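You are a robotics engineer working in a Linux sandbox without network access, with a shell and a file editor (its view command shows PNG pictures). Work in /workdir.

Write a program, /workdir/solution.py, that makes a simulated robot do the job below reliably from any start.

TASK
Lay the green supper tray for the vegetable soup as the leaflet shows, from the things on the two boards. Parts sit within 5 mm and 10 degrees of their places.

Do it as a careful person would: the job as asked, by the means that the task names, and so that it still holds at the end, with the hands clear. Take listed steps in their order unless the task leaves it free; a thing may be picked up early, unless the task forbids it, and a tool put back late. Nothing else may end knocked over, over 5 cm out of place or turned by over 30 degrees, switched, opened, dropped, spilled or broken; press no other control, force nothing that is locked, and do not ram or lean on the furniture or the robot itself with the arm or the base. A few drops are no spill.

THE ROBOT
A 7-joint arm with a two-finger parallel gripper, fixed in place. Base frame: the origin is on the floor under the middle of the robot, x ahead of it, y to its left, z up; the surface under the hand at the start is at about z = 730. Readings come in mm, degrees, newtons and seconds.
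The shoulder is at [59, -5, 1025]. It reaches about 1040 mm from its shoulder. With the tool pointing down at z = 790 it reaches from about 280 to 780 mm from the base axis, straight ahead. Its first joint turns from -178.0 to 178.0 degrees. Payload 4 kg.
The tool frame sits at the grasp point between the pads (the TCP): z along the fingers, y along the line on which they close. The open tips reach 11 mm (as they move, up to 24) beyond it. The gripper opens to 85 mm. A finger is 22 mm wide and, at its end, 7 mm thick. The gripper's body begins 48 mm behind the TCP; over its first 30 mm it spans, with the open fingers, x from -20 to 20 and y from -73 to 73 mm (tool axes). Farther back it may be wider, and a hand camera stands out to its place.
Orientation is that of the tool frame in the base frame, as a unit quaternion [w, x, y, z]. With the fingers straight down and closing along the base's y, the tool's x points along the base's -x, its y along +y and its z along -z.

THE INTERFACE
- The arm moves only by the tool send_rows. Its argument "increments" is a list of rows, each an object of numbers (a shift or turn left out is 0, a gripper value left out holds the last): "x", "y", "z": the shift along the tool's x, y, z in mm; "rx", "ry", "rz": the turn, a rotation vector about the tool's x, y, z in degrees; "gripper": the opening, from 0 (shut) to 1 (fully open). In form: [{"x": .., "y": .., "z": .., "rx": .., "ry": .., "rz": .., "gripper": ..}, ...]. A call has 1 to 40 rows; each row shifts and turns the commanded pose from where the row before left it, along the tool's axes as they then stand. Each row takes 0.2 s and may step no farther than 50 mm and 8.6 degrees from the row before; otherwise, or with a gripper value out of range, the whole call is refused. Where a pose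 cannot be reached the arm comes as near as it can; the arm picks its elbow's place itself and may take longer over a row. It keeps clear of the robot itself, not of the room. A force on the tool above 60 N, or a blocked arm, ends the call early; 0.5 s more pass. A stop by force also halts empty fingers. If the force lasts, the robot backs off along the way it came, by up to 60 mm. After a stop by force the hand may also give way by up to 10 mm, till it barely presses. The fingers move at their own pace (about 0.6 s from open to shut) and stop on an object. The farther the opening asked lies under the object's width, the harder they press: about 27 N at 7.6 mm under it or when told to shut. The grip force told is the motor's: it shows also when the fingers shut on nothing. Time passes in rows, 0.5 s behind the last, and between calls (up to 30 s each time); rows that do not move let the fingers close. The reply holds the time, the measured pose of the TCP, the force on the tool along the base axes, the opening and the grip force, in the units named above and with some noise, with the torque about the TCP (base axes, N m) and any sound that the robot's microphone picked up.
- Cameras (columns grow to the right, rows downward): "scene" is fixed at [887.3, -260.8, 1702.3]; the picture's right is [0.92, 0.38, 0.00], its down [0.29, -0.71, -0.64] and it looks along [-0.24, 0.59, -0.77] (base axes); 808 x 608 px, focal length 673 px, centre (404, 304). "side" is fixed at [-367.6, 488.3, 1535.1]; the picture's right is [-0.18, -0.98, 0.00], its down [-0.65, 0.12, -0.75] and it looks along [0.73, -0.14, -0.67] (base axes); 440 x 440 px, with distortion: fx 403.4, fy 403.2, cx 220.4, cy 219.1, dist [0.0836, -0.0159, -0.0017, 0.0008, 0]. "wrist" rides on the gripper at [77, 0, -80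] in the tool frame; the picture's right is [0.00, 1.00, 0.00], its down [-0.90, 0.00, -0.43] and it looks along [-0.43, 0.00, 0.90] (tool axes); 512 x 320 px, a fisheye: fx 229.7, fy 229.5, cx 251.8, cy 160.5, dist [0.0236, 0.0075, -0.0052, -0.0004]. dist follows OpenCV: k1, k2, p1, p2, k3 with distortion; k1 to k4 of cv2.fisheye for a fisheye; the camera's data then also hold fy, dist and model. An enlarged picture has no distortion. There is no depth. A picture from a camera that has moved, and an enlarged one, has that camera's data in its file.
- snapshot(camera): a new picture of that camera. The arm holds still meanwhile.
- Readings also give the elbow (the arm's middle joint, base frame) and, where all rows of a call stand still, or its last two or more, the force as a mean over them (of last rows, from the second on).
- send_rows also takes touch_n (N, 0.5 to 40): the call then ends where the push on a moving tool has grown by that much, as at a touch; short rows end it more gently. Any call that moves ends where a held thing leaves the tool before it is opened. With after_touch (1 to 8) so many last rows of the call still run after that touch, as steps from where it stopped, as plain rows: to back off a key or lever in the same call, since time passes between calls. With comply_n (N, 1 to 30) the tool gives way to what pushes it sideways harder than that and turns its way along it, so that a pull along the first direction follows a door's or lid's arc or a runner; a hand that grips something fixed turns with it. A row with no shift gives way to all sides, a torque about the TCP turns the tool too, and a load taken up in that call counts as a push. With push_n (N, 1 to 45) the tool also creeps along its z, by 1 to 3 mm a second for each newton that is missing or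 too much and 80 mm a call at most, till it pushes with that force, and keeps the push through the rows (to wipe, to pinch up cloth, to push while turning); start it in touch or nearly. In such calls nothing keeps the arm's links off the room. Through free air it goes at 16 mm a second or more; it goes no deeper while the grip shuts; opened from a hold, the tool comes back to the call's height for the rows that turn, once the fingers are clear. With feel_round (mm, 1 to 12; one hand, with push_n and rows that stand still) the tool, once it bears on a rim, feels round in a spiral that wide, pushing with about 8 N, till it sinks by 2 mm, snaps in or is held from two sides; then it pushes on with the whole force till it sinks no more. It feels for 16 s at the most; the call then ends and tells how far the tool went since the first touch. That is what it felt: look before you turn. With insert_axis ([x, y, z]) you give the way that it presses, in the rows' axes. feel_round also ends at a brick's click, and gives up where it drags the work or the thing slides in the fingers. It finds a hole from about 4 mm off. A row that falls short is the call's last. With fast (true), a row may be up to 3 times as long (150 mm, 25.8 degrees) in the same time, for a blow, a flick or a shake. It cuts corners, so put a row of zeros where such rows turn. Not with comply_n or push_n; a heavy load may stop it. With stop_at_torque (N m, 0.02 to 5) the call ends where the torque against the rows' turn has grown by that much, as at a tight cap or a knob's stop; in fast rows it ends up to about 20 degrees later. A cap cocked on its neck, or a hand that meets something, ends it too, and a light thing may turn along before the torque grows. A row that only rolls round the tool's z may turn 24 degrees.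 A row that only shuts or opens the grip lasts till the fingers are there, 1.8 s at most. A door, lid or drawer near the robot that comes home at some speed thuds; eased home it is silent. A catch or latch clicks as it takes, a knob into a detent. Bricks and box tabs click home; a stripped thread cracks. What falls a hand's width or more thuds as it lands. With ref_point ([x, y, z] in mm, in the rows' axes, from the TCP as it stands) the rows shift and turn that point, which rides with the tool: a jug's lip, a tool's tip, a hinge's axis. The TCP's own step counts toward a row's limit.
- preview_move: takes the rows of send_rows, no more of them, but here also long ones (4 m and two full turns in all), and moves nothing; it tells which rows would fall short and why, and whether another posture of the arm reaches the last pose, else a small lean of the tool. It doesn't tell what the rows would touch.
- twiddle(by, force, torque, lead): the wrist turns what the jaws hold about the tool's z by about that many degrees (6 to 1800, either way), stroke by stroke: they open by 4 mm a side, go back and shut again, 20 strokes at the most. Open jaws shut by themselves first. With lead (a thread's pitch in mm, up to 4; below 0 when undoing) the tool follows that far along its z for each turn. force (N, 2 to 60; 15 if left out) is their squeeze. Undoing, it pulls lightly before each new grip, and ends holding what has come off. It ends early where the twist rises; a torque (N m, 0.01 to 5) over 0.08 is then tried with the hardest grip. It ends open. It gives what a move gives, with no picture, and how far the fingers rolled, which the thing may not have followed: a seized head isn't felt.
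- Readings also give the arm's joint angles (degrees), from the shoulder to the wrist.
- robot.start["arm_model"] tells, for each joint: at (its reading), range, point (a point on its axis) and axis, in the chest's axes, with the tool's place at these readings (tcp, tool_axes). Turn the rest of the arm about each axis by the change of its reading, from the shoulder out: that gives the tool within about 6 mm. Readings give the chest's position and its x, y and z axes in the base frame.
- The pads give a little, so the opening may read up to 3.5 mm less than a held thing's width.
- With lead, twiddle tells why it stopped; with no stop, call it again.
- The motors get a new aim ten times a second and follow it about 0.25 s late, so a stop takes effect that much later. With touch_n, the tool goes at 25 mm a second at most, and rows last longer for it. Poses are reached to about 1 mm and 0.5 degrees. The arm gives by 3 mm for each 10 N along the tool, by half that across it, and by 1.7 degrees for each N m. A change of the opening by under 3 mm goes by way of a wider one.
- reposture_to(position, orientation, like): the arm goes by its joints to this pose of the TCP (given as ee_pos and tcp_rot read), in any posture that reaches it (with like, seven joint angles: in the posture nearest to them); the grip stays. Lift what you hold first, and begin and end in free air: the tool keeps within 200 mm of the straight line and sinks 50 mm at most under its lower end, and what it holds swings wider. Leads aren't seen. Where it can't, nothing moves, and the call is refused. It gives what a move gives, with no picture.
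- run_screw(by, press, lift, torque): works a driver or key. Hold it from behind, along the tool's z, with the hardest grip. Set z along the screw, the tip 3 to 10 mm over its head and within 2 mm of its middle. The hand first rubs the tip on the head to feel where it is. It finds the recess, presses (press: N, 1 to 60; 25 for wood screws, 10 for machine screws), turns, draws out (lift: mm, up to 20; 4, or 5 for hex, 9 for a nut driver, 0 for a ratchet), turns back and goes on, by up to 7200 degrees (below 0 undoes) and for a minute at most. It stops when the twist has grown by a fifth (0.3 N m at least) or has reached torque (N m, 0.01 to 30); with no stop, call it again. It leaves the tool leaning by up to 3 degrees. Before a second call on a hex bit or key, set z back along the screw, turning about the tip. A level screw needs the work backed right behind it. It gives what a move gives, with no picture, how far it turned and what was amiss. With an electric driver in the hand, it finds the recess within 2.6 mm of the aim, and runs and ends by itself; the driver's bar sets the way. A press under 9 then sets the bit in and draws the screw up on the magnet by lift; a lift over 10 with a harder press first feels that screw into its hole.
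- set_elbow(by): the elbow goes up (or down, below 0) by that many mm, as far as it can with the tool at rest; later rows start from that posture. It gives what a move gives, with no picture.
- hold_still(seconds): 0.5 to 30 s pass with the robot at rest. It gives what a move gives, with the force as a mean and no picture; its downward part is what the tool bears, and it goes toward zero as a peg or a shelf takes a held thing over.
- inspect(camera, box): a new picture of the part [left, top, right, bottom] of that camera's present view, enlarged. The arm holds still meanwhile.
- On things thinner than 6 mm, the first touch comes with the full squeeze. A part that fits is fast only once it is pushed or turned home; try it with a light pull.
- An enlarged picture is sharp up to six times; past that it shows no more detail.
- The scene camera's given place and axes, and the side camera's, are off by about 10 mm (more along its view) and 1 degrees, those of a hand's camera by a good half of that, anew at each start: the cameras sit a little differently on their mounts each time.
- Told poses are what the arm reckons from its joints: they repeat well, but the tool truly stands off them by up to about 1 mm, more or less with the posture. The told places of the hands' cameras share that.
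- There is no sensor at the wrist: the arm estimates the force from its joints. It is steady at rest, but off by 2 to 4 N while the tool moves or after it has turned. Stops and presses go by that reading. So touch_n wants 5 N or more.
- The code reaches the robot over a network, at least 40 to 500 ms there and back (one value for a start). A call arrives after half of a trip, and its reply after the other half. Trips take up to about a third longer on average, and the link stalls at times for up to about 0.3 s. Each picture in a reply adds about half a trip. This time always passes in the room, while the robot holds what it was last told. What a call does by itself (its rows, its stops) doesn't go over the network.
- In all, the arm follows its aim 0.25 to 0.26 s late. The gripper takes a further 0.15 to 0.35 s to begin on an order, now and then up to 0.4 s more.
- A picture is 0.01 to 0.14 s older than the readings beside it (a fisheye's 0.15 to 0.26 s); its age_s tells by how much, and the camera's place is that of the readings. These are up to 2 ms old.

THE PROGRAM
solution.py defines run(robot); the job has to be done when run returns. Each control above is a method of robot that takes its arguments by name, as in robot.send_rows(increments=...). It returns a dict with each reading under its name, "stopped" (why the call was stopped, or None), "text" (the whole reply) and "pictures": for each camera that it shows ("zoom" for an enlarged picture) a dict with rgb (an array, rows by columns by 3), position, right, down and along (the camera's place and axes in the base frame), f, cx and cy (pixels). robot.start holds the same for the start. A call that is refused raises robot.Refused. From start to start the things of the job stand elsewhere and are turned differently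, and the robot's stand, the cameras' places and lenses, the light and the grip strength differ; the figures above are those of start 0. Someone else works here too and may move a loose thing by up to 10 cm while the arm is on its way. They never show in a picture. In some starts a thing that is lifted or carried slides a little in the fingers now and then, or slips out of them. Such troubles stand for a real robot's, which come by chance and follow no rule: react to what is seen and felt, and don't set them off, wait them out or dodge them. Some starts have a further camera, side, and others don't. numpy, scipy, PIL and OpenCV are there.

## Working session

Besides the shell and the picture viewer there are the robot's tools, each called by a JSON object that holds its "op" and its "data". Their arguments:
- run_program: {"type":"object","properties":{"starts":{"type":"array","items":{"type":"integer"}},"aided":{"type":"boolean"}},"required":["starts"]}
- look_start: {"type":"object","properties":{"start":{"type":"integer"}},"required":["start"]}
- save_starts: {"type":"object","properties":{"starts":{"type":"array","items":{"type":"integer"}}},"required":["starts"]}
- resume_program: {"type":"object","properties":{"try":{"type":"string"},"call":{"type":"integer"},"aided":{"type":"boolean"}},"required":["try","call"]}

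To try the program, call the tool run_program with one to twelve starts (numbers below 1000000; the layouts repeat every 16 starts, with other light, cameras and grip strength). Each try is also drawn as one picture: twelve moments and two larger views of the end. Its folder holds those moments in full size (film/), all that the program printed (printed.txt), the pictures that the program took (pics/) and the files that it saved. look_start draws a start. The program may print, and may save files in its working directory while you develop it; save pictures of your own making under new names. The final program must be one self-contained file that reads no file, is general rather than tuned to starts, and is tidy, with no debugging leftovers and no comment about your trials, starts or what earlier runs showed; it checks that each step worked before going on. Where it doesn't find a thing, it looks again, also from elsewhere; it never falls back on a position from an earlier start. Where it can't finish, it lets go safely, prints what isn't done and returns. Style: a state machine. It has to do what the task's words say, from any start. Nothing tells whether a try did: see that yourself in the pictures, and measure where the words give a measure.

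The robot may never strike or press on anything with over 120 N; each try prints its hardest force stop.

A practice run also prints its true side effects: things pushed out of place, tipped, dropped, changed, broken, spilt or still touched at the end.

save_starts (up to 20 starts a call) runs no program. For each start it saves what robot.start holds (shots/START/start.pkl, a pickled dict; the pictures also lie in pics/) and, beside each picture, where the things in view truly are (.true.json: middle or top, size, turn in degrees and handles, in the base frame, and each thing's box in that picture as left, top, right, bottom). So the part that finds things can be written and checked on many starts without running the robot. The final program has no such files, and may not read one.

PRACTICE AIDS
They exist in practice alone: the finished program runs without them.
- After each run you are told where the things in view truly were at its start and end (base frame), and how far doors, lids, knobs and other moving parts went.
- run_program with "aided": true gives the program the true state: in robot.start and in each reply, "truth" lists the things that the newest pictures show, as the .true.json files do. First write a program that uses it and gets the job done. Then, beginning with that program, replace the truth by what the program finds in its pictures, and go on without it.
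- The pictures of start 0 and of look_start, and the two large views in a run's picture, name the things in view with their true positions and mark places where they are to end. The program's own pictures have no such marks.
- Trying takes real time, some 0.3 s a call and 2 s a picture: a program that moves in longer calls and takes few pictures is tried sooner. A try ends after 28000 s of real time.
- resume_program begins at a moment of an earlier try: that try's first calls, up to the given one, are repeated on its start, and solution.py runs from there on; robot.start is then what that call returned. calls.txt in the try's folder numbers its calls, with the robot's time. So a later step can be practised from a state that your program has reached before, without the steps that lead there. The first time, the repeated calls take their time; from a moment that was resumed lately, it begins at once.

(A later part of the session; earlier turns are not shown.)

```bash
cd /workdir && cat src/a_base.py src/b_shape.py src/c_view.py
```

```text
import collections
import contextlib
import enum
import functools
import typing

import cv2
import numpy as np
from scipy import ndimage
from scipy.spatial import ConvexHull
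from scipy.spatial.transform import Rotation

# ---------------------------------------------------------------- geometry

UP = np.array([0.0, 0.0, 1.0])
FINGERS_DOWN = np.diag([1.0, -1.0, -1.0, 1.0])


def frame(shift=(0, 0, 0), turn=(0, 0, 0)):
    """A rigid transform from a shift (mm) and a rotation vector (degrees), or a stack of them."""
    shift, turn = np.broadcast_arrays(np.array(shift, float), np.array(turn, float))
    pose = np.zeros(shift.shape[:-1] + (4, 4))
    pose[..., :3, :3] = Rotation.from_rotvec(turn.copy(), degrees=True).as_matrix()
    pose[..., :3, 3], pose[..., 3, 3] = shift, 1
    return pose


def flat(x, y, z=0.0, yaw=0.0):
    return frame((x, y, z), (0, 0, yaw))


def inverse(pose):
    return np.linalg.inv(pose)


def apply(pose, points):
    """Transforms points by one pose, or a list of points by each of a stack of poses."""
    shift = pose[:3, 3] if pose.ndim == 2 else pose[..., None, :3, 3]
    return np.asarray(points, float) @ pose[..., :3, :3].swapaxes(-1, -2) + shift


def raised(pose, height):
    return frame((0, 0, height)) @ pose


def unit(vectors):
    vectors = np.asarray(vectors, float)
    return vectors / np.maximum(np.linalg.norm(vectors, axis=-1, keepdims=True), 1e-9)


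def wrap(angle, period=360.0):
    return (angle + period / 2) % period - period / 2


def bearing(vectors):
    return np.degrees(np.arctan2(vectors[..., 1], vectors[..., 0]))


def angle_between(a, b):
    return np.degrees(np.arccos(np.clip((unit(a) * unit(b)).sum(-1), -1, 1)))


def heading(angle):
    angle = np.radians(angle)
    return np.stack([np.cos(angle), np.sin(angle), np.zeros_like(angle)], -1)


def rotation_of(pose):
    return Rotation.from_matrix(pose[:3, :3]).as_rotvec(degrees=True)


def tilt_of(pose):
    return angle_between(pose[..., :3, 2], UP)


def difference(a, b):
    """Distance (mm) and angle (degrees) between two poses."""
    return np.linalg.norm(a[:3, 3] - b[:3, 3]), np.linalg.norm(rotation_of(inverse(a) @ b))


def tool_pose(point, yaw, lean=(0, 0)):
    """The tool pointing down with its camera side towards yaw, then leant about its own x and y."""
    return flat(*point, yaw) @ FINGERS_DOWN @ frame(turn=(*lean, 0))


def yaw_and_lean(pose):
    """The inverse of tool_pose."""
    x, y, z, w = Rotation.from_matrix((pose @ FINGERS_DOWN)[:3, :3]).as_quat()
    yaw = wrap(2 * np.degrees(np.arctan2(z, w)))
    return yaw, rotation_of(inverse(tool_pose((0, 0, 0), yaw)) @ pose)[:2]


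def line_of_poses(start, goal, step, turn=0.0):
    """Tool poses along the straight line to a goal; of the ways round to its yaw, they take the nearest to turn."""
    (yaw, lean), (goal_yaw, goal_lean) = yaw_and_lean(start), yaw_and_lean(goal)
    here, there = start[:3, 3], goal[:3, 3]
    turn += wrap(goal_yaw - yaw - turn)
    angle = np.hypot(turn, np.linalg.norm(goal_lean - lean))
    count = int(np.ceil(max(np.linalg.norm(there - here) / step, angle / min(7.0, step / 3.5), 1)))
    return [tool_pose(here + (there - here) * t, yaw + turn * t, lean + (goal_lean - lean) * t)
            for t in np.arange(1, count + 1) / count]


def grid(*axes):
    return np.stack(np.meshgrid(*axes, indexing="ij"), -1).reshape(-1, len(axes)).astype(float)


# ---------------------------------------------------------------- solids


class Solid:
    """A triangle mesh whose faces carry colour names, with any further visible lines (marks) on it."""

    def __init__(self, *pieces, marks=()):
        offsets = np.cumsum([0] + [len(piece[0]) for piece in pieces])
        self.vertices = np.concatenate([piece[0] for piece in pieces] + list(marks))
        self.faces = np.concatenate([piece[1] + offset for piece, offset in zip(pieces, offsets)])
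        self.paint = np.concatenate([piece[2] for piece in pieces])
        corners = self.vertices[self.faces]
        spans = np.cross(corners[:, 1] - corners[:, 0], corners[:, 2] - corners[:, 0])
        self.normals, self.areas, self.middles = unit(spans), np.linalg.norm(spans, axis=1) / 2, corners.mean(1)
        halves = self.faces[:, [0, 1, 1, 2, 2, 0]].reshape(-1, 2)
        order = np.lexsort(np.sort(halves, axis=1).T)
        self.edges, self.sides = halves[order[::2]], (order // 3).reshape(-1, 2)
        left, right = self.sides.T
        self.border = self.paint[left] != self.paint[right]
        self.crease = (self.normals[left] * self.normals[right]).sum(1) < 0.75
        starts = offsets[-1] + np.cumsum([0] + [len(mark) for mark in marks])
        self.marks = np.array([(start + i, start + (i + 1) % len(mark)) for start, mark in zip(starts, marks)
                               for i in range(len(mark))], int).reshape(-1, 2)
        self.low, self.high = self.vertices.min(0), self.vertices.max(0)
        self.centre = (self.low + self.high) / 2
        self.radius = np.linalg.norm(self.vertices - self.centre, axis=1).max()

    def cloud(self):
        """Points about a millimetre and a half apart all over the surface."""
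        return self.surface(int(self.areas.sum() / 2))[0]

    def surface(self, count):
        """Evenly spread points on the surface, and the face that each lies on."""
        steps = np.arange(count) + 0.5
        faces = np.searchsorted(np.cumsum(self.areas), steps / count * self.areas.sum())
        across, along = np.sqrt(steps * 0.7549 % 1)[:, None], (steps * 0.5698 % 1)[:, None]
        a, b, c = self.vertices[self.faces[faces]].transpose(1, 0, 2)
        return a + across * (b - a + along * (c - b)), faces


def loft(loops, paint, pose=np.eye(4)):
    """A closed skin over loops of equal length; paint names one colour, or one for each cap and band."""
    loops = np.array(loops, float)
    count, length = loops.shape[:2]
    paint = [paint] * (count + 1) if isinstance(paint, str) else paint
    vertices = np.concatenate([loops.reshape(-1, 3), loops[[0, -1]].mean(1)])
    here = np.arange(length)
    there, last = (here + 1) % length, (count - 1) * length
    bands = [np.c_[there, here, np.full(length, count * length)]]
    for start in range(0, last, length):
        bands.append(start + np.r_[np.c_[here, there, there + length], np.c_[here, there + length, here + length]])
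    bands.append(np.c_[last + here, last + there, np.full(length, count * length + 1)])
    faces = np.concatenate(bands)
    if np.linalg.det(vertices[faces]).sum() < 0:
        faces = faces[:, ::-1]
    return apply(pose, vertices), faces, np.repeat(paint, [len(band) for band in bands])


def circle(radius, z=0.0, count=36):
    angles = np.linspace(0, 2 * np.pi, count, endpoint=False)
    return np.c_[radius * np.cos(angles), radius * np.sin(angles), np.full(count, z)]


def lathe(profile, paint, count=36):
    return loft([circle(radius, z, count) for radius, z in profile], paint)


def rounded(length, width, corner, z):
    return [(x * (length / 2 - corner), y * (width / 2 - corner), z) + corner * heading(90 * quarter + angle)
            for quarter, (x, y) in enumerate([(1, 1), (-1, 1), (-1, -1), (1, -1)]) for angle in range(0, 91, 18)]


def box(low, high, paint, pose=np.eye(4)):
    (x0, y0, z0), (x1, y1, z1) = low, high
    return loft([[(x0, y0, z), (x1, y0, z), (x1, y1, z), (x0, y1, z)] for z in (z0, z1)], paint, pose)


def bar(start, end, half_x, half_y):
    """A box round a line: its frame and its half sizes."""
    start, end = np.array(start, float), np.array(end, float)
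    along = unit(end - start)
    side = unit(np.cross(along, [1.0, 1e-3, 0.0]))
    pose = np.eye(4)
    pose[:3] = np.array([np.cross(side, along), side, along, (start + end) / 2]).T
    return pose, np.array([half_x, half_y, np.linalg.norm(end - start) / 2])


def boxes_solid(boxes):
    return Solid(*[box(-half, half, "black", pose) for pose, half in boxes])


# ---------------------------------------------------------------- the hand

FULL_GAP = 85.0


def tip_reach(gap):
    """How far the finger tips stand beyond the TCP."""
    return np.sqrt(57.5 ** 2 - (gap / 2 - 5.7) ** 2) - 33.0


def hand_boxes(gap):
    """The hand as boxes in the tool frame; the two pads come first."""
    tip, face = tip_reach(gap), gap / 2
    swing = np.radians(46.0 * (1 - gap / FULL_GAP))
    knuckle_y, knuckle_z = 30.6 + 31.8 * np.cos(swing - 0.13), -83.5 + 31.8 * np.sin(swing - 0.13)
    finger = [((face + 3.3, tip - 37.5), (face + 3.3, tip), 11.0, 3.3),
              ((face + 10.0, tip - 45.0), (face + 10.0, tip - 6.3), 7.5, 3.5),
              ((13.0, -78.0), (face + 7.6, tip - 39.0), 19.5, 6.0),
              ((face + 8.0, tip - 43.0), (face + 30.0, tip - 50.0), 13.5, 5.5),
              ((knuckle_y, knuckle_z - 5.0), (face + 25.0, tip - 47.0), 13.5, 6.0),
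              ((30.0, -84.0), (knuckle_y, knuckle_z), 6.0, 9.0)]
    boxes = [bar((0, side * a[0], a[1]), (0, side * b[0], b[1]), half_x, half_y)
             for a, b, half_x, half_y in finger for side in (1, -1)]
    return boxes + [bar((0, 0, -68), (0, 0, -48), 15, 27), bar((0, 0, -100), (0, 0, -68), 15, 41),
                    bar((0, 0, -200), (0, 0, -98), 37, 37), bar((0, 0, -350), (0, 0, -200), 46, 46),
                    bar((-43, 0, -121), (-43, 0, -82), 12, 13), bar((86, 0, -110.5), (74.5, 0, -87), 12, 13),
                    bar((53, 0, -124), (53, 0, -104), 18, 5), bar((56, 0, -168), (56, 0, -135), 21, 46)]


@functools.cache
def hand_solid(gap):
    return boxes_solid(hand_boxes(gap))


@functools.cache
def fingers_solid(gap):
    """What the hand's own camera can see of the hand."""
    return boxes_solid(hand_boxes(gap)[:14])


@functools.cache
def hand_points(gap):
    """Points on the hand: a close-set group on the fingers, and one on all the rest."""
    boxes = hand_boxes(gap)
    groups = []
    for group, spacing in ((boxes[:4], 4.0), (boxes[4:], 14.0)):
        points = []
        for pose, half in group:
            spots = grid(*(np.linspace(-1, 1, int(2 * side / spacing) + 2) for side in half))
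            points.append(apply(pose, half * spots[(abs(spots) == 1).sum(1) > (spacing < 10)]))
        groups.append(np.concatenate(points))
    return groups

# ---------------------------------------------------------------- pictures and cameras

# Against the cloth's white: log brightness, red over green, green over blue; then their spreads.
COLOURS = {"cloth": (-0.10, 0.02, 0.00, 0.35, 0.040, 0.035), "pink": (-0.45, 0.30, -0.14, 0.35, 0.200, 0.090),
           "white": (-0.15, -0.02, 0.11, 0.32, 0.045, 0.050), "black": (-1.35, 0.03, 0.05, 0.40, 0.080, 0.080),
           "wood": (-0.42, 0.18, 0.40, 0.30, 0.040, 0.065), "walnut": (-1.25, 0.27, 0.30, 0.45, 0.080, 0.110),
           "toast": (-0.45, 0.22, 0.62, 0.32, 0.045, 0.100), "yellow": (-0.22, 0.145, 1.00, 0.30, 0.045, 0.220),
           "oil": (-0.20, 0.035, 0.66, 0.28, 0.035, 0.120), "green": (-0.90, -0.22, 0.58, 0.30, 0.100, 0.200),
           "tray": (-0.50, -0.54, 0.19, 0.35, 0.110, 0.060), "blue": (-1.30, -0.15, -0.27, 0.35, 0.080, 0.150),
           "red": (-0.92, 0.49, 0.40, 0.28, 0.080, 0.090), "purple": (-1.40, 0.46, -0.45, 0.35, 0.140, 0.180)}


class Camera:
    """A camera whose true place differs from the told one by a small correction."""

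    def __init__(self, name, picture, tool):
        self.name, self.on_hand = name, name == "wrist"
        self.mount = (inverse(tool) if self.on_hand else np.eye(4)) @ told_pose(picture)
        self.f, self.centre = picture["f"], np.array([picture["cx"], picture["cy"]])
        self.size = np.array(picture["rgb"].shape[1::-1])
        self.correction = np.eye(4)
        self.white = cloth_white([picture["rgb"]])

    def pose(self, tool):
        return (tool if self.on_hand else np.eye(4)) @ self.mount @ self.correction

    def box(self, centre, radius, tool):
        """The part of the whole picture that shows a ball; None where its middle lies outside."""
        local = apply(inverse(self.pose(tool)), centre)
        local = local + min(radius, 0.9 * local[2]) * np.r_[[(0, 0, 0)], heading(np.arange(0, 360, 90))]
        off_axis = np.radians(angle_between(local, UP))[:, None]
        pixels = self.centre + self.f * unit(local[:, :2]) * (off_axis if self.on_hand else np.tan(off_axis))
        if local[0, 2] < 0 or (pixels[0] < 0).any() or (pixels[0] > self.size).any():
            return None
        least = self.size.max() / 12
        low, high = np.minimum(pixels.min(0), pixels[0] - least), np.maximum(pixels.max(0), pixels[0] + least)
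        return [int(edge) for edge in (*np.maximum(low, 0), *np.minimum(high, self.size))]


class View:
    """One pinhole picture with its camera's data, and the tool's pose and the robot's bodies when it was taken."""

    def __init__(self, picture, camera, tool, bodies):
        self.rgb = np.ascontiguousarray(picture["rgb"], dtype=np.uint8)
        self.camera, self.tool, self.bodies = camera, tool, bodies
        self.told = told_pose(picture)
        self.f = picture["f"]
        self.centre = np.array([picture["cx"], picture["cy"]]) - 0.5
        self.size = np.array(self.rgb.shape[1::-1])
        self.own = np.eye(4)

    @property
    def pose(self):
        return self.told @ self.camera.correction @ self.own

    @property
    def eye(self):
        return self.pose[:3, 3]

    def colours(self):
        """For each named colour, how surely each pixel has it (0 to 255)."""
        smooth = cv2.GaussianBlur(self.rgb.astype(np.float32), (0, 0), 1.1)
        red, green, blue = cv2.split(np.log((smooth + 6) / (self.camera.white + 6)))
        features = (green, red - green, green - blue)
        odds = np.array([np.exp(-0.5 * sum(((feature - mean) / spread) ** 2
                                           for feature, mean, spread in zip(features, model[:3], model[3:])))
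                         for model in COLOURS.values()])
        return dict(zip(COLOURS, (255 * odds / (odds.sum(0) + 0.01)).astype(np.uint8)))

    def colour_at(self, paints, pixels):
        """How surely the pixels have the colours named for their first axis; unknown colours count half."""
        found = np.full(pixels.shape[:-1], 0.5)
        for paint in COLOURS.keys() & set(paints):
            found[paints == paint] = sample(self.colours[paint], pixels[paints == paint]) / 255
        return found

    def project(self, points):
        local = apply(inverse(self.pose), points)
        return local[..., :2] / np.maximum(local[..., 2:], 1.0) * self.f + self.centre

    def rays(self, pixels):
        local = np.concatenate([(pixels - self.centre) / self.f, np.ones_like(pixels[..., :1])], -1)
        return local @ self.pose[:3, :3].T

    def on_level(self, pixels, z):
        rays = self.rays(pixels)
        return self.eye + rays * ((z - self.eye[2]) / np.minimum(rays[..., 2:], -1e-3))

    def shows(self, pixels, margin=2):
        return ((pixels > margin) & (pixels < self.size - 1 - margin)).all(-1)

    def scale_at(self, point):
        """Pixels per mm at a point."""
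        return self.f / max(apply(inverse(self.pose), point)[2], 1.0)


def told_pose(picture):
    pose = np.eye(4)
    axes = np.array([picture["right"], picture["down"], picture["along"]], float).T
    pose[:3, :3] = Rotation.from_matrix(axes).as_matrix()
    pose[:3, 3] = picture["position"]
    return pose


def sample(image, pixels):
    """Bilinear look-up of an image at an array of pixel positions; zero outside."""
    shape = pixels.shape[:-1]
    count = int(np.prod(shape))
    if count == 0:
        return np.zeros(shape + image.shape[2:], image.dtype)
    padded = np.zeros((-(-count // 1024) * 1024, 2), np.float32)
    padded[:count] = np.clip(pixels.reshape(-1, 2), -1e4, 1e4)
    found = cv2.remap(image, padded.reshape(-1, 1024, 2), None, cv2.INTER_LINEAR)
    return found.reshape((-1,) + image.shape[2:])[:count].reshape(shape + image.shape[2:])


def pinkness(rgb):
    red, green, blue = cv2.split(cv2.GaussianBlur(rgb.astype(np.float32), (0, 0), 1.0))
    return np.clip((red + blue - 2 * green) / (red + green + blue + 30), 0, 1)


def cloth_white(pictures):
    """The colour of the bright ground between the cloth's pink flowers."""
    grounds = []
    for rgb in pictures:
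        smooth = cv2.GaussianBlur(rgb.astype(np.float32), (0, 0), 0.8)
        red, green, blue = cv2.split(smooth)
        flowers = (pinkness(rgb) > 0.1) & (blue > 1.06 * green) & (red > 1.25 * green) & (red > 80)
        grounds.append(smooth[cv2.blur(flowers.astype(np.float32), (25, 25)) > 0.08])
    ground = np.concatenate(grounds)
    if len(ground) < 500:
        return np.full(3, 180, np.float32)
    low, high = np.percentile(ground[:, 1], (60, 90))
    return np.median(ground[(ground[:, 1] >= low) & (ground[:, 1] <= high)], axis=0)


def coarse_shift(views, reference, middle):
    """The level shift that lays the tray and the boards of some views onto those of the reference views."""
    step, reach = 5.0, 26
    plane = middle + grid(*[np.arange(-750, 750, step)] * 2, [0]).reshape(300, 300, 3)
    plans = [sum(sample(np.dstack([view.colours["tray"], view.colours["wood"]]) / np.float32(255) - np.float32(0.3),
                        view.project(plane)) for view in group).clip(-0.3, 0.5) for group in (reference, views)]
    score = cv2.matchTemplate(plans[0], plans[1][reach:-reach, reach:-reach], cv2.TM_CCORR)
    return np.r_[np.subtract(np.unravel_index(score.argmax(), score.shape), reach) * step, 0]


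def cloth_matches(views, middle, table_z, search):
    """Tracks of tablecloth patches over the views: (patch, view, column, row) in each line."""
    step, half = 1.5, 14
    xs, ys = (np.arange(c - 750, c + 750, step) for c in middle[:2])
    plane = grid(xs, ys, [table_z]).reshape(len(xs), len(ys), 3)
    maps, covers = [], []
    for view in views:
        pixels = view.project(plane)
        sharp = (view.f * (view.eye[2] - table_z) / ((plane - view.eye) ** 2).sum(-1)) > 0.35
        cover = view.shows(pixels) & sharp
        maps.append(sample(pinkness(view.rgb), pixels) * cover)
        covers.append(cv2.erode(cover.astype(np.uint8), np.ones((2 * half + 5,) * 2)))
    reach = half + int(search / step)
    tracks = []
    corners = grid(np.arange(reach, len(xs) - reach, 20), np.arange(reach, len(ys) - reach, 20)).astype(int)
    for patch, (i, j) in enumerate(corners):
        cuts = {k: maps[k][i - half:i + half + 1, j - half:j + half + 1]
                for k in range(len(views)) if covers[k][i, j]}
        cuts = {k: cut for k, cut in cuts.items() if cut.std() > 0.03}
        if len(cuts) < 2:
            continue
        first = max(cuts, key=lambda k: np.percentile(cuts[k], 70))
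        found = {first: np.zeros(2)}
        for k in set(cuts) - {first}:
            score = cv2.matchTemplate(maps[k][i - reach:i + reach + 1, j - reach:j + reach + 1], cuts[first],
                                      cv2.TM_CCOEFF_NORMED)
            a, b = np.unravel_index(score.argmax(), score.shape)
            if score[a, b] > 0.88 and 0 < min(a, b) and max(a, b) < len(score) - 1:
                found[k] = np.array([a + peak_shift(*score[a - 1:a + 2, b]),
                                     b + peak_shift(*score[a, b - 1:b + 2])]) - (reach - half)
        if len(found) > 1:
            tracks += [(patch, k, *views[k].project(plane[i, j] + [*(shift * step), 0])) for k, shift in found.items()]
    return np.array(tracks).reshape(-1, 4)


def peak_shift(before, at, after):
    """Where the top of a parabola through three neighbouring values lies."""
    return 0.5 * (before - after) / np.minimum(before - 2 * at + after, -1e-9)


def calibrate(views, middle, table_z):
    """Corrects the cameras until all views agree on the cloth's pattern; returns the table's height and the misfit."""
    cameras = list(dict.fromkeys(view.camera for view in views))
    for camera in cameras:
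        camera.white = cloth_white([view.rgb for view in views if view.camera is camera])
    hand_views = [view for view in views if view.camera.on_hand]
    spread = np.r_[np.tile([10, 10, 10, 1, 1, 1], len(cameras)),
                   np.tile([0.4, 0.4, 0.4, 0.05, 0.05, 0.05], len(hand_views)), 1.5]

    def misfits(values, tracks):
        changes = frame(*values[:-1].reshape(-1, 2, 3).swapaxes(0, 1))
        for camera, change in zip(cameras, changes):
            camera.correction = change
        for view, change in zip(hand_views, changes[len(cameras):]):
            view.own = change
        spots = np.zeros((len(tracks), 2))
        for k, view in enumerate(views):
            spots[tracks[:, 1] == k] = view.on_level(tracks[tracks[:, 1] == k, 2:], table_z + values[-1])[:, :2]
        _, patch, counts = np.unique(tracks[:, 0], return_inverse=True, return_counts=True)
        means = np.transpose([np.bincount(patch, axis) / counts for axis in spots.T])
        return (spots - means[patch]).ravel()

    values, scatter = np.zeros(len(spread)), np.inf
    misfits(values, np.zeros((0, 4)))
    for k, camera in enumerate(cameras):
        if not camera.on_hand:
            shift = coarse_shift([view for view in views if view.camera is camera], hand_views, middle)
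            values[6 * k:6 * k + 3] = shift @ camera.mount[:3, :3]
    misfits(values, np.zeros((0, 4)))
    for search in (38, 6, 4):
        tracks = cloth_matches(views, middle, table_z + values[-1], search)
        if len(tracks) < 100:
            return table_z, np.inf
        errors = misfits(values, tracks)
        for _ in range(6):
            slopes = np.transpose([misfits(values + 1e-3 * way, tracks) - errors for way in np.eye(len(values))]) * 1e3
            scatter = max(1.5 * np.median(abs(errors)), 0.1)
            weights = 1 / (1 + (errors / (2 * scatter)) ** 2) / max(scatter, 0.3) ** 2
            normal = slopes.T @ (slopes * weights[:, None]) + np.diag(spread ** -2)
            values = values - np.linalg.solve(normal, slopes.T @ (weights * errors) + values / spread ** 2)
            errors = misfits(values, tracks)
    return table_z + values[-1], scatter
```

```bash
cd /workdir && cat src/d_fit.py src/e_models.py
```

```text
# ---------------------------------------------------------------- matching solids to pictures

SCATTER = np.r_[np.zeros((1, 6)), np.random.default_rng(0).normal(size=(63, 6))]


class Sighting(typing.NamedTuple):
    """A fitted pose, the shares of its edges and colours that the pictures bear out, and how many views show it."""
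    pose: np.ndarray
    support: float = 0.0
    fill: float = 0.0
    seen: float = 0.0

    @property
    def merit(self):
        return self.support * min(self.fill / 0.5, 1.0)


def hidden(points, camera_pose, bodies):
    """Which points the bodies (solid, pose) hide from a camera."""
    to_camera = inverse(camera_pose)
    local = apply(to_camera, points)
    depth = np.maximum(local[:, 2], 1.0)
    rays = (local / depth[:, None]).astype(np.float32)
    covered = local[:, 2] < 5
    for solid, pose in bodies:
        placed = to_camera @ pose
        centre = apply(placed, solid.centre)
        near = (np.linalg.norm(np.cross(unit(rays), centre), axis=1) < solid.radius) & ~covered
        if not near.any():
            continue
        facing = ((apply(inverse(placed), (0, 0, 0)) - solid.middles) * solid.normals).sum(1) > 1e-3
        a, b, c = apply(placed, solid.vertices)[solid.faces[facing]].transpose(1, 0, 2)
        walls = np.array([np.cross(b, c), np.cross(c, a), np.cross(a, b)])
        walls = (walls / (walls[0] * a).sum(1)[:, None]).astype(np.float32)
        shares = rays[near] @ walls.transpose(0, 2, 1)
        covered[near] = ((shares.min(0) > 0) & (shares.sum(0) * (depth[near, None] - 2.5) > 1)).any(1)
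    return covered


def contour(solid, pose, view, bodies, count=160):
    """Visible points on the solid's edges: place, outward normal in the picture, colour, weight, whether a border."""
    eye = apply(inverse(pose), view.eye)
    front = (((eye - solid.middles) * solid.normals).sum(1) > 0)[solid.sides]
    border = (front[:, 0] != front[:, 1]) | (front.all(1) & solid.border)
    chosen = np.flatnonzero(border | (front.all(1) & solid.crease))
    edges = np.r_[np.where(front[chosen, :1], solid.edges[chosen], solid.edges[chosen, ::-1]), solid.marks]
    faces = np.r_[np.where(front[chosen, 0], *solid.sides[chosen].T), np.zeros(len(solid.marks), int)]
    weights = np.r_[np.where(border[chosen], 1.0, 0.4), np.ones(len(solid.marks))]
    border = np.r_[border[chosen], np.zeros(len(solid.marks), bool)]
    corners = apply(pose, solid.vertices)[edges]
    spans = np.diff(view.project(corners), axis=1)[:, 0]
    lengths = np.linalg.norm(spans, axis=1) + 1e-6
    ends = np.cumsum(lengths)
    spots = (np.arange(count) + 0.5) / count * ends[-1]
    which = np.searchsorted(ends, spots)
    share = ((ends[which] - spots) / lengths[which])[:, None]
    points = corners[which, 0] * share + corners[which, 1] * (1 - share)
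    keep = view.shows(view.project(points))
    keep[keep] = ~hidden(points[keep], view.pose, [(solid, pose)] + bodies + view.bodies)
    which = which[keep]
    return points[keep], unit(spans[which, ::-1] * (-1, 1)), solid.paint[faces[which]], weights[which], border[which]


def edge_candidates(view, pixels, normals, paints, border, scale, reach):
    """The likeliest edges within reach (mm) along each normal: their offsets (mm) and merits (0 to 1)."""
    depth, sharpness = max(round(1.8 * scale), 2), max(0.3 * scale, 1.1)
    offsets = np.arange(-int(reach * scale) - 2 * depth, int(reach * scale) + 2 * depth + 1)
    spots = pixels[:, None] + offsets[:, None] * normals[:, None]
    sideways = (normals[:, ::-1] * (1, -1))[:, None] * sharpness
    rgb = np.mean([sample(view.rgb, spots + k * sideways) for k in (-2, -1, 0, 1, 2)], axis=0, dtype=np.float32)
    grey = rgb.mean(2, keepdims=True)
    slope = ndimage.gaussian_filter1d(2.5 * rgb - 1.5 * grey, sharpness, axis=1, order=1) * sharpness
    strength = np.linalg.norm(slope / (ndimage.uniform_filter1d(grey, 2 * depth + 1, axis=1) + 15), axis=2)
    colour = ndimage.uniform_filter1d(view.colour_at(paints, spots), depth | 1, axis=1)
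    inside, outside = np.roll(colour, depth, axis=1), np.roll(colour, -depth, axis=1)
    agreement = np.where(border[:, None], inside * (1 - 0.5 * outside), np.maximum(inside, outside))
    before, after = np.roll(strength, 1, axis=1), np.roll(strength, -1, axis=1)
    peaks = (strength > before) & (strength >= after) & (abs(offsets) <= reach * scale) & view.shows(spots, 4)
    merits = peaks * strength ** 2 / (strength ** 2 + 0.05 ** 2) * (0.3 + 0.7 * agreement)
    places = (offsets + peak_shift(before, strength, after).clip(-1, 1)) / scale
    best = np.argsort(-merits, axis=1)[:, :5]
    return np.take_along_axis(places, best, 1), np.take_along_axis(merits, best, 1)


def edge_system(solid, pose, views, bodies, pivot, reach):
    """Edge candidates of all views, and how each edge point moves with the pose and with its view's own error."""
    nudges = pivot @ frame(*(0.1 * np.eye(6)).reshape(6, 2, 3).swapaxes(0, 1)) @ inverse(pivot)
    rows = []
    for k, view in enumerate(views):
        points, normals, paints, weights, border = contour(solid, pose, view, bodies)
        if len(points) < 8:
            continue
        pixels, scale = view.project(points), view.scale_at(points.mean(0))
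        slopes = np.zeros((len(points), 6 + 2 * len(views)))
        slopes[:, :6] = ((view.project(apply(nudges, points)) - pixels) * normals).sum(2).T / (0.1 * scale)
        slopes[:, 6 + 2 * k:8 + 2 * k] = normals * (0.3 if view.camera.on_hand else 0.9)
        candidates = edge_candidates(view, pixels, normals, paints, border, scale, max(reach, 4 / scale))
        rows.append((slopes, *candidates, weights * min(scale, 1.5), np.full(len(points), 0.7 / scale)))
    return [np.concatenate(column) for column in zip(*rows)]


def fit(solid, guess, views, bodies, spread, pivot=None):
    """The pose that suits the views best; spread gives the guess's doubt along and about the pivot's axes."""
    pivot = frame(guess[:3, 3]) if pivot is None else pivot
    spread = np.array(spread, float)
    stiffness = np.r_[spread ** -2, np.ones(2 * len(views))]
    doubt = spread[:3].max() + np.radians(spread[3:].max()) * solid.radius / 2
    change, pose, support = np.zeros(6), guess, 0.0
    for reach, scatter in ((min(2.5 * doubt + 2, 28), 1.0), (min(doubt + 2, 7), 0.2), (2.5, 0.0)):
        system = edge_system(solid, pose, views, bodies, pivot, reach)
        if not system:
            return Sighting(guess)
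        slopes, places, merits, weights, grain = system
        starts = SCATTER[:int(63 * scatter) + 1] * spread * scatter
        values = np.pad(starts, ((0, 0), (0, 2 * len(views))))
        anchor = np.r_[change, np.zeros(2 * len(views))]
        for tolerance in np.geomspace(reach / 2.5, max(reach / 12, 0.5), 6):
            width = np.hypot(tolerance, grain)
            gaps = (places - (values @ slopes.T)[..., None]).astype(np.float32)
            pulls = merits * np.exp(-0.5 * (gaps / width[:, None]) ** 2)
            best = pulls.argmax(2)[..., None]
            gap, pull = (np.take_along_axis(table, best, 2)[..., 0] for table in (gaps, pulls))
            weighted = slopes.T * (pull * weights / (4 * np.hypot(0.5, width / 3) ** 2))[:, None]
            drive = weighted @ gap[..., None] - (stiffness * (values + anchor))[..., None]
            values = values + np.linalg.solve(weighted @ slopes + np.diag(stiffness), drive)[..., 0]
        supports = pull @ weights / weights.sum()
        winner = (supports - 0.002 * (stiffness * (values + anchor) ** 2)[:, :6].sum(1)).argmax()
        change, support = change + values[winner, :6], supports[winner]
        pose = pivot @ frame(values[winner, :3], values[winner, 3:6]) @ inverse(pivot) @ pose
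    return Sighting(pose, support, *colour_fill(solid, pose, views, bodies))


def colour_fill(solid, pose, views, bodies):
    """How well the solid's visible surface has its colours, and the sum of its visible shares over the views."""
    points, faces = solid.surface(200)
    points, normals = apply(pose, points), solid.normals[faces] @ pose[:3, :3].T
    total = weight = seen = 0.0
    for view in views:
        facing = (unit(view.eye - points) * normals).sum(1).clip(0) * (solid.paint[faces] != "any")
        facing[facing > 0] *= ~hidden(points[facing > 0], view.pose, [(solid, pose)])
        pixels = view.project(points)
        visible = facing * view.shows(pixels)
        visible[visible > 0] *= ~hidden(points[visible > 0], view.pose, bodies + view.bodies)
        total += visible @ view.colour_at(solid.paint[faces], pixels)
        weight += visible.sum()
        seen += visible.sum() / max(facing.sum(), 1e-6)
    return total / max(weight, 1e-6), seen


def colour_volume(paints, views, points):
    """How far all views that show a point agree that it has one of the colours."""
    roots, counts = np.zeros(points.shape[:-1], np.float32), np.zeros(points.shape[:-1], np.float32)
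    middle = points.reshape(-1, 3).mean(0)
    for view in views:
        coarse = grid(*(np.arange(4, size, 8) for size in view.size[::-1]))[:, ::-1]
        clear = ~hidden(view.on_level(coarse, middle[2]), view.pose, view.bodies)
        clear = cv2.resize(clear.reshape(len(range(4, view.size[1], 8)), -1).astype(np.float32), tuple(view.size))
        share = cv2.blur(sum(view.colours[paint] / np.float32(255) for paint in paints), (5, 5))
        found = sample(np.dstack([np.sqrt(share.clip(0)) * clear, clear]), view.project(points))
        roots += found[..., 0]
        counts += found[..., 1]
    return (roots / (counts + 0.3)) ** 2


def probes(solid, attitude):
    """Points within the solid's coloured skin, and points a little beside it."""
    count = int(max(solid.areas.sum() / 250, 100))
    points, faces = solid.surface(count)
    within = apply(attitude, (points - solid.normals[faces])[solid.paint[faces] != "any"])
    beside = apply(attitude, solid.surface(3000)[0]) + 15 * heading(137.5 * np.arange(3000))
    walls = ConvexHull(apply(attitude, solid.vertices)[:, :2]).equations
    beside = beside[(beside[:, :2] @ walls[:, :2].T + walls[:, 2]).max(1) > 6]
    return within, beside[::int(len(beside) / (0.6 * count)) + 1]


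def proposals(solid, attitudes, views, region, half, levels, cell=5.0):
    """Rough poses in a region (its frame and half sizes) where the colours form the solid's shape, best first."""
    corners = apply(attitudes, solid.vertices)
    pad = int((abs(corners[..., :2]).max() + 15) / cell) + 2
    counts = [int(2 * side / cell) + 1 for side in half]
    axes = [np.arange(-pad, count + pad) * cell - side for count, side in zip(counts, half)]
    axes.append(np.arange(0, corners[..., 2].max() + max(levels) + 2 * cell, cell))
    points = apply(region, grid(*axes)).reshape(*map(len, axes), 3)
    volume = np.ascontiguousarray(colour_volume(COLOURS.keys() & set(solid.paint), views, points).transpose(2, 0, 1))

    def mean_at(spots):
        cells = np.round(spots / cell).astype(int) + (pad, pad, 0)
        return sum(volume[max(k, 0), i:i + counts[0], j:j + counts[1]] for i, j, k in cells) / len(cells)

    trials, scores = [], []
    for attitude in attitudes:
        within, beside = probes(solid, attitude)
        trials += [raised(attitude, level) for level in levels]
        scores += [mean_at(within + level * UP) - mean_at(beside + level * UP) for level in levels]
    best, choice = np.max(scores, axis=0), np.argmax(scores, axis=0)
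    tops = np.argwhere((best == ndimage.maximum_filter(best, 5)) & (best > max(0.4 * best.max(), 0.05)))
    return [region @ flat(i * cell - half[0], j * cell - half[1]) @ trials[choice[i, j]]
            for i, j in sorted(tops.tolist(), key=lambda top: -best[tuple(top)])]

# ---------------------------------------------------------------- the things of the job

TRAY_FLOOR, BOARD_TOP, HOLE_FLOOR, SAUCER_WELL, RACK_FLOOR = 3.4, 9.0, 6.5, 4.0, 6.3
HOLES = {"olive oil cruet": (-73, 19.0), "salt pot": (-24, 16.5), "pepper pot": (24, 16.5),
         "almond oil cruet": (73, 19.0)}
RACK_PITCH = 25.5
BOARD_SLOTS = [(78, -85), (78, -49), (78, -13)]


def pot_solid(colour):
    return Solid(lathe([(15.4, 0), (15.5, 48.5), (12.5, 57.8), (7.5, 59.9), (0.5, 61)], colour, 28))


def cruet_solid(glass, label, cap):
    profile = [(18, 0), (18, 34), (18, 61.5), (18, 70.5), (9.5, 90), (9.5, 101.7), (10.8, 101.7), (10.8, 116)]
    return Solid(lathe(profile, ["any", "any", label, glass, glass, glass, cap, cap, cap], 28))


def tray_solid():
    profile = [(5, 0), (0, 15), (1.5, 15.4), (5, 8), (8, 4.8), (12, TRAY_FLOOR)]
    return Solid(loft([rounded(319.4 - 2 * inset, 213.6 - 2 * inset, 24.3 - inset, z) for inset, z in profile], "tray"))


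def board_solid(slots):
    ribs = [box((x - 30, y + side - 2.5, BOARD_TOP), (x + 30, y + side + 2.5, 24.8), "wood")
            for x, y in slots for side in (-9.8, 9.8)]
    return Solid(loft([rounded(279.5, 214.6, 12.5, z) for z in (0, BOARD_TOP - 0.5)], "wood"), *ribs)


def block_solid():
    return Solid(box((-99.8, -26.8, 0), (99.8, 26.8, 25.6), "walnut"),
                 marks=[circle(radius, 25.6) + (x, 0, 0) for x, radius in HOLES.values()])


def saucer_solid():
    profile = [(33, 0), (36, 1.5), (50, 9), (61, 16.8), (60, 17.9), (48, 10.5), (34, SAUCER_WELL)]
    return Solid(lathe(profile, "yellow", 48))


def bowl_solid():
    outside = [(25, 0), (25, 6), (36.1, 12), (42.6, 20), (47.4, 30), (50.4, 42), (52, 54), (49, 54.2)]
    inside = [(47.4, 42), (44.4, 30), (39.5, 21), (32, 13), (20, 8)]
    return Solid(lathe(outside + inside, ["any"] * 4 + ["yellow"] * 4 + ["white"] * 6, 48))


def rack_solid():
    section = [(-5.9, 3.6), (5.9, 3.6), (5.9, 24.4), (2.2, 30.5), (-2.2, 30.5), (-5.9, 24.4)]
    fins = [loft([[(x, place * RACK_PITCH + y, z) for y, z in section] for x in (-25.6, 25.6)], "white")
            for place in (-1.5, -0.5, 0.5, 1.5)]
    return Solid(box((-26.7, -45, 0), (26.7, 45, 4.8), "white"), *fins)


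def toast_solid():
    side = [(45.6, 0), (45, 34), (47, 44), (43.5, 50), (36, 54), (20, 56)]
    outline = side + [(0, 57.4)] + [(-x, z) for x, z in side[::-1]]
    return Solid(loft([[(x, y, z) for x, z in outline] for y in (-5.3, 5.3)], "toast"))


def spoon_solid():
    """The spoon as it lies, handle towards +x: place, half width, rim and keel of each section."""
    sections = [(-61, 3.3, 26, 22), (-58, 8.4, 25.4, 16), (-53, 13.5, 22.7, 9), (-43, 17.8, 18.8, 5),
                (-33, 18.5, 13.8, 2.5), (-22, 16.3, 10.6, 0.5), (-10, 12.3, 8, 1), (2, 9.1, 7, 2), (15, 7.2, 6.9, 2),
                (35, 6.8, 6.6, 1.4), (55, 6.8, 5.8, 0.5), (61, 5.2, 4.5, 0.5), (63.7, 2.5, 3.7, 1.5)]
    return Solid(loft([[(x, half * np.cos(a), rim - (rim - keel) * np.sin(a)) for a in np.linspace(0, np.pi, 7)]
                       for x, half, rim, keel in sections], "yellow"))


class Grip(typing.NamedTuple):
    """A way to hold a thing: the tool's pose in its frame as it stands and as it hangs, and the finger gaps."""
    pose: np.ndarray
    hanging: np.ndarray
    width: float
    opening: float
    release: float
    run_up: float
    cost: float


def grips(spots, leans, width, opening, release, run_up, depth=0.0, side=np.eye(4), sag=0.0):
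    """Grips at each spot (x, y, z, cost), which comes to lie depth behind the tips; either way round, at each lean."""
    back = frame((0, 0, depth - tip_reach(width)))
    return [Grip(*frame(spot, [(0, 0, 0), (sag, 0, 0)]) @ side @ tool_pose((0, 0, 0), yaw, (0, lean)) @ back,
                 width, opening, release, run_up, cost + (lean / 40) ** 2)
            for *spot, cost in spots for yaw in (0, 180) for lean in leans]


def level_grips(spots, leans, *gaps, side=np.eye(4)):
    """Grips whose lowest pad corners come down to the spots."""
    return [grip for lean in leans for grip in
            grips([(x, y, z + 11 * abs(np.sin(np.radians(lean))), cost) for x, y, z, cost in spots], [lean], *gaps,
                  side=side)]


class Thing:
    """Something on the table. It looks the same when turned by its period; a round one has period 0."""

    def __init__(self, name, solid, period, holds=(), support=None, place=None, sunk=0.0, may_lie=False):
        self.name, self.solid, self.period, self.grips = name, solid, period, holds
        self.support, self.place, self.sunk, self.may_lie = support, place, sunk, may_lie
        self.pose, self.aside, self.laid = None, None, False

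    @property
    def centre(self):
        return apply(self.pose, self.solid.centre)

    @property
    def seat(self):
        """Its place on what it is to stand on."""
        return self.support.pose @ self.place

    @property
    def goal(self):
        return self.seat if self.aside is None else self.aside

    @property
    def turns(self):
        """The turns about its axis that leave it looking the same."""
        return np.array([flat(0, 0, 0, yaw) for yaw in range(0, 360, self.period or 10)])

    def attitudes(self, fallen):
        """The ways in which it may rest on level ground at the origin."""
        rests = [flat(0, 0, 0, yaw) for yaw in range(0, self.period or 1, 10)]
        if fallen and self.may_lie:
            lying = frame((0, 0, self.solid.high[1]), (90, 0, 0)) @ frame(-self.solid.centre)
            rests += [flat(0, 0, 0, yaw) @ lying for yaw in range(0, 360, 12)]
        return np.array(rests)

    def nearest_turn(self, pose, model):
        """The look-alike of a pose that is most like the model pose."""
        if self.period:
            return min(pose @ self.turns, key=lambda turned: difference(turned, model)[1])
        return pose @ flat(0, 0, 0, bearing((inverse(pose) @ model)[:3, 0]))

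    def offset_between(self, own, pose):
        """How far (mm) and by what angle (degrees) one of its poses is off another."""
        own = self.nearest_turn(own, pose)
        marks = [(0, 0, 0), self.solid.centre]
        return np.linalg.norm(apply(own, marks) - apply(pose, marks), axis=1).max(), difference(own, pose)[1]


def supper_things():
    """The tray, the two boards, and the parts in the order of the leaflet with their places."""
    leans, steep, crosswise = range(-45, 46, 15), range(-60, 61, 15), flat(0, 0, 0, 90)
    tray = Thing("tray", tray_solid(), 180)
    boards = [Thing("board", board_solid(slots), 180) for slots in ([], BOARD_SLOTS)]
    block_spots = [(x, 0, 12.5, (x / 45) ** 2) for x in range(-60, 61, 15)]
    block = Thing("cruet block", block_solid(), 180, level_grips(block_spots, leans, 54, 68, 61, 32),
                  tray, flat(0, 67, TRAY_FLOOR))
    pot_grips = grips([(0, 0, 37, 0), (0, 0, 44, 0.7)], leans, 31, 45, 39, 55, 11)
    pot_grips += grips([(0, 0, 40, 1.5)], steep, 31, 45, 39, 50, 5)
    cruet_grips = grips([(0, 0, 65, 0)], leans, 36, 50, 44, 80, 11) + grips([(0, 0, 60, 1.5)], steep, 36, 50, 44, 75, 5)
    shakers = [Thing(name, solid, 0, holds, block, flat(HOLES[name][0], 0, HOLE_FLOOR), 19, may_lie=True)
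               for name, solid, holds in [("salt pot", pot_solid("white"), pot_grips),
                                          ("pepper pot", pot_solid("black"), pot_grips),
                                          ("olive oil cruet", cruet_solid("green", "blue", "red"), cruet_grips),
                                          ("almond oil cruet", cruet_solid("oil", "purple", "white"), cruet_grips)]]
    saucer_grips = grips([(0, -52.5, 12.2, 0)], [0], 4, 12, 10, 32, side=frame(turn=(50, 0, 0)), sag=7.5)
    saucer_grips += grips([(0, -53.5, 13.2, 1)], [-20, 0, 20], 4, 12, 10, 32, side=frame(turn=(46, 0, 0)), sag=11.5)
    saucer = Thing("saucer", saucer_solid(), 0, saucer_grips, tray, flat(-83, -31, TRAY_FLOOR))
    bowl_grips = grips([(0, -47.5, 36, 0)], leans, 4, 20, 13, 38, side=frame(turn=(10, 0, 0)))
    bowl = Thing("bowl", bowl_solid(), 0, bowl_grips, saucer, flat(0, 0, SAUCER_WELL))
    rack_spots = [(0, 0, 6, 0), (0, 0, 12, 0.5), (0, RACK_PITCH, 6, 1), (0, -RACK_PITCH, 6, 1)]
    rack = Thing("toast rack", rack_solid(), 180, level_grips(rack_spots, leans, 53, 68, 61, 42, side=crosswise),
                 tray, flat(98, -31, TRAY_FLOOR))
    toast_spots = [(x, 0, z, abs(x) / 20 + cost) for x in (-18, 0, 18) for z, cost in ((36, 0), (43, 0.5), (50.5, 2))]
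    toasts = [Thing("toast", toast_solid(), 180, level_grips(toast_spots, leans, 11, 20, 15, 36),
                    rack, flat(0, slot * RACK_PITCH, RACK_FLOOR), 24, may_lie=True) for slot in (1, -1, 0)]
    spoon_spots = [(12, 0, 0.8, 0), (27, 0, 0.8, 0.4), (40, 0, 0.8, 1)]
    spoon = Thing("spoon", spoon_solid(), 360, level_grips(spoon_spots, range(-24, 25, 12), 14, 28, 20, 30),
                  tray, flat(13.3, -38, TRAY_FLOOR, -90))
    return tray, boards, [block, *shakers, saucer, bowl, rack, *toasts, spoon]
```

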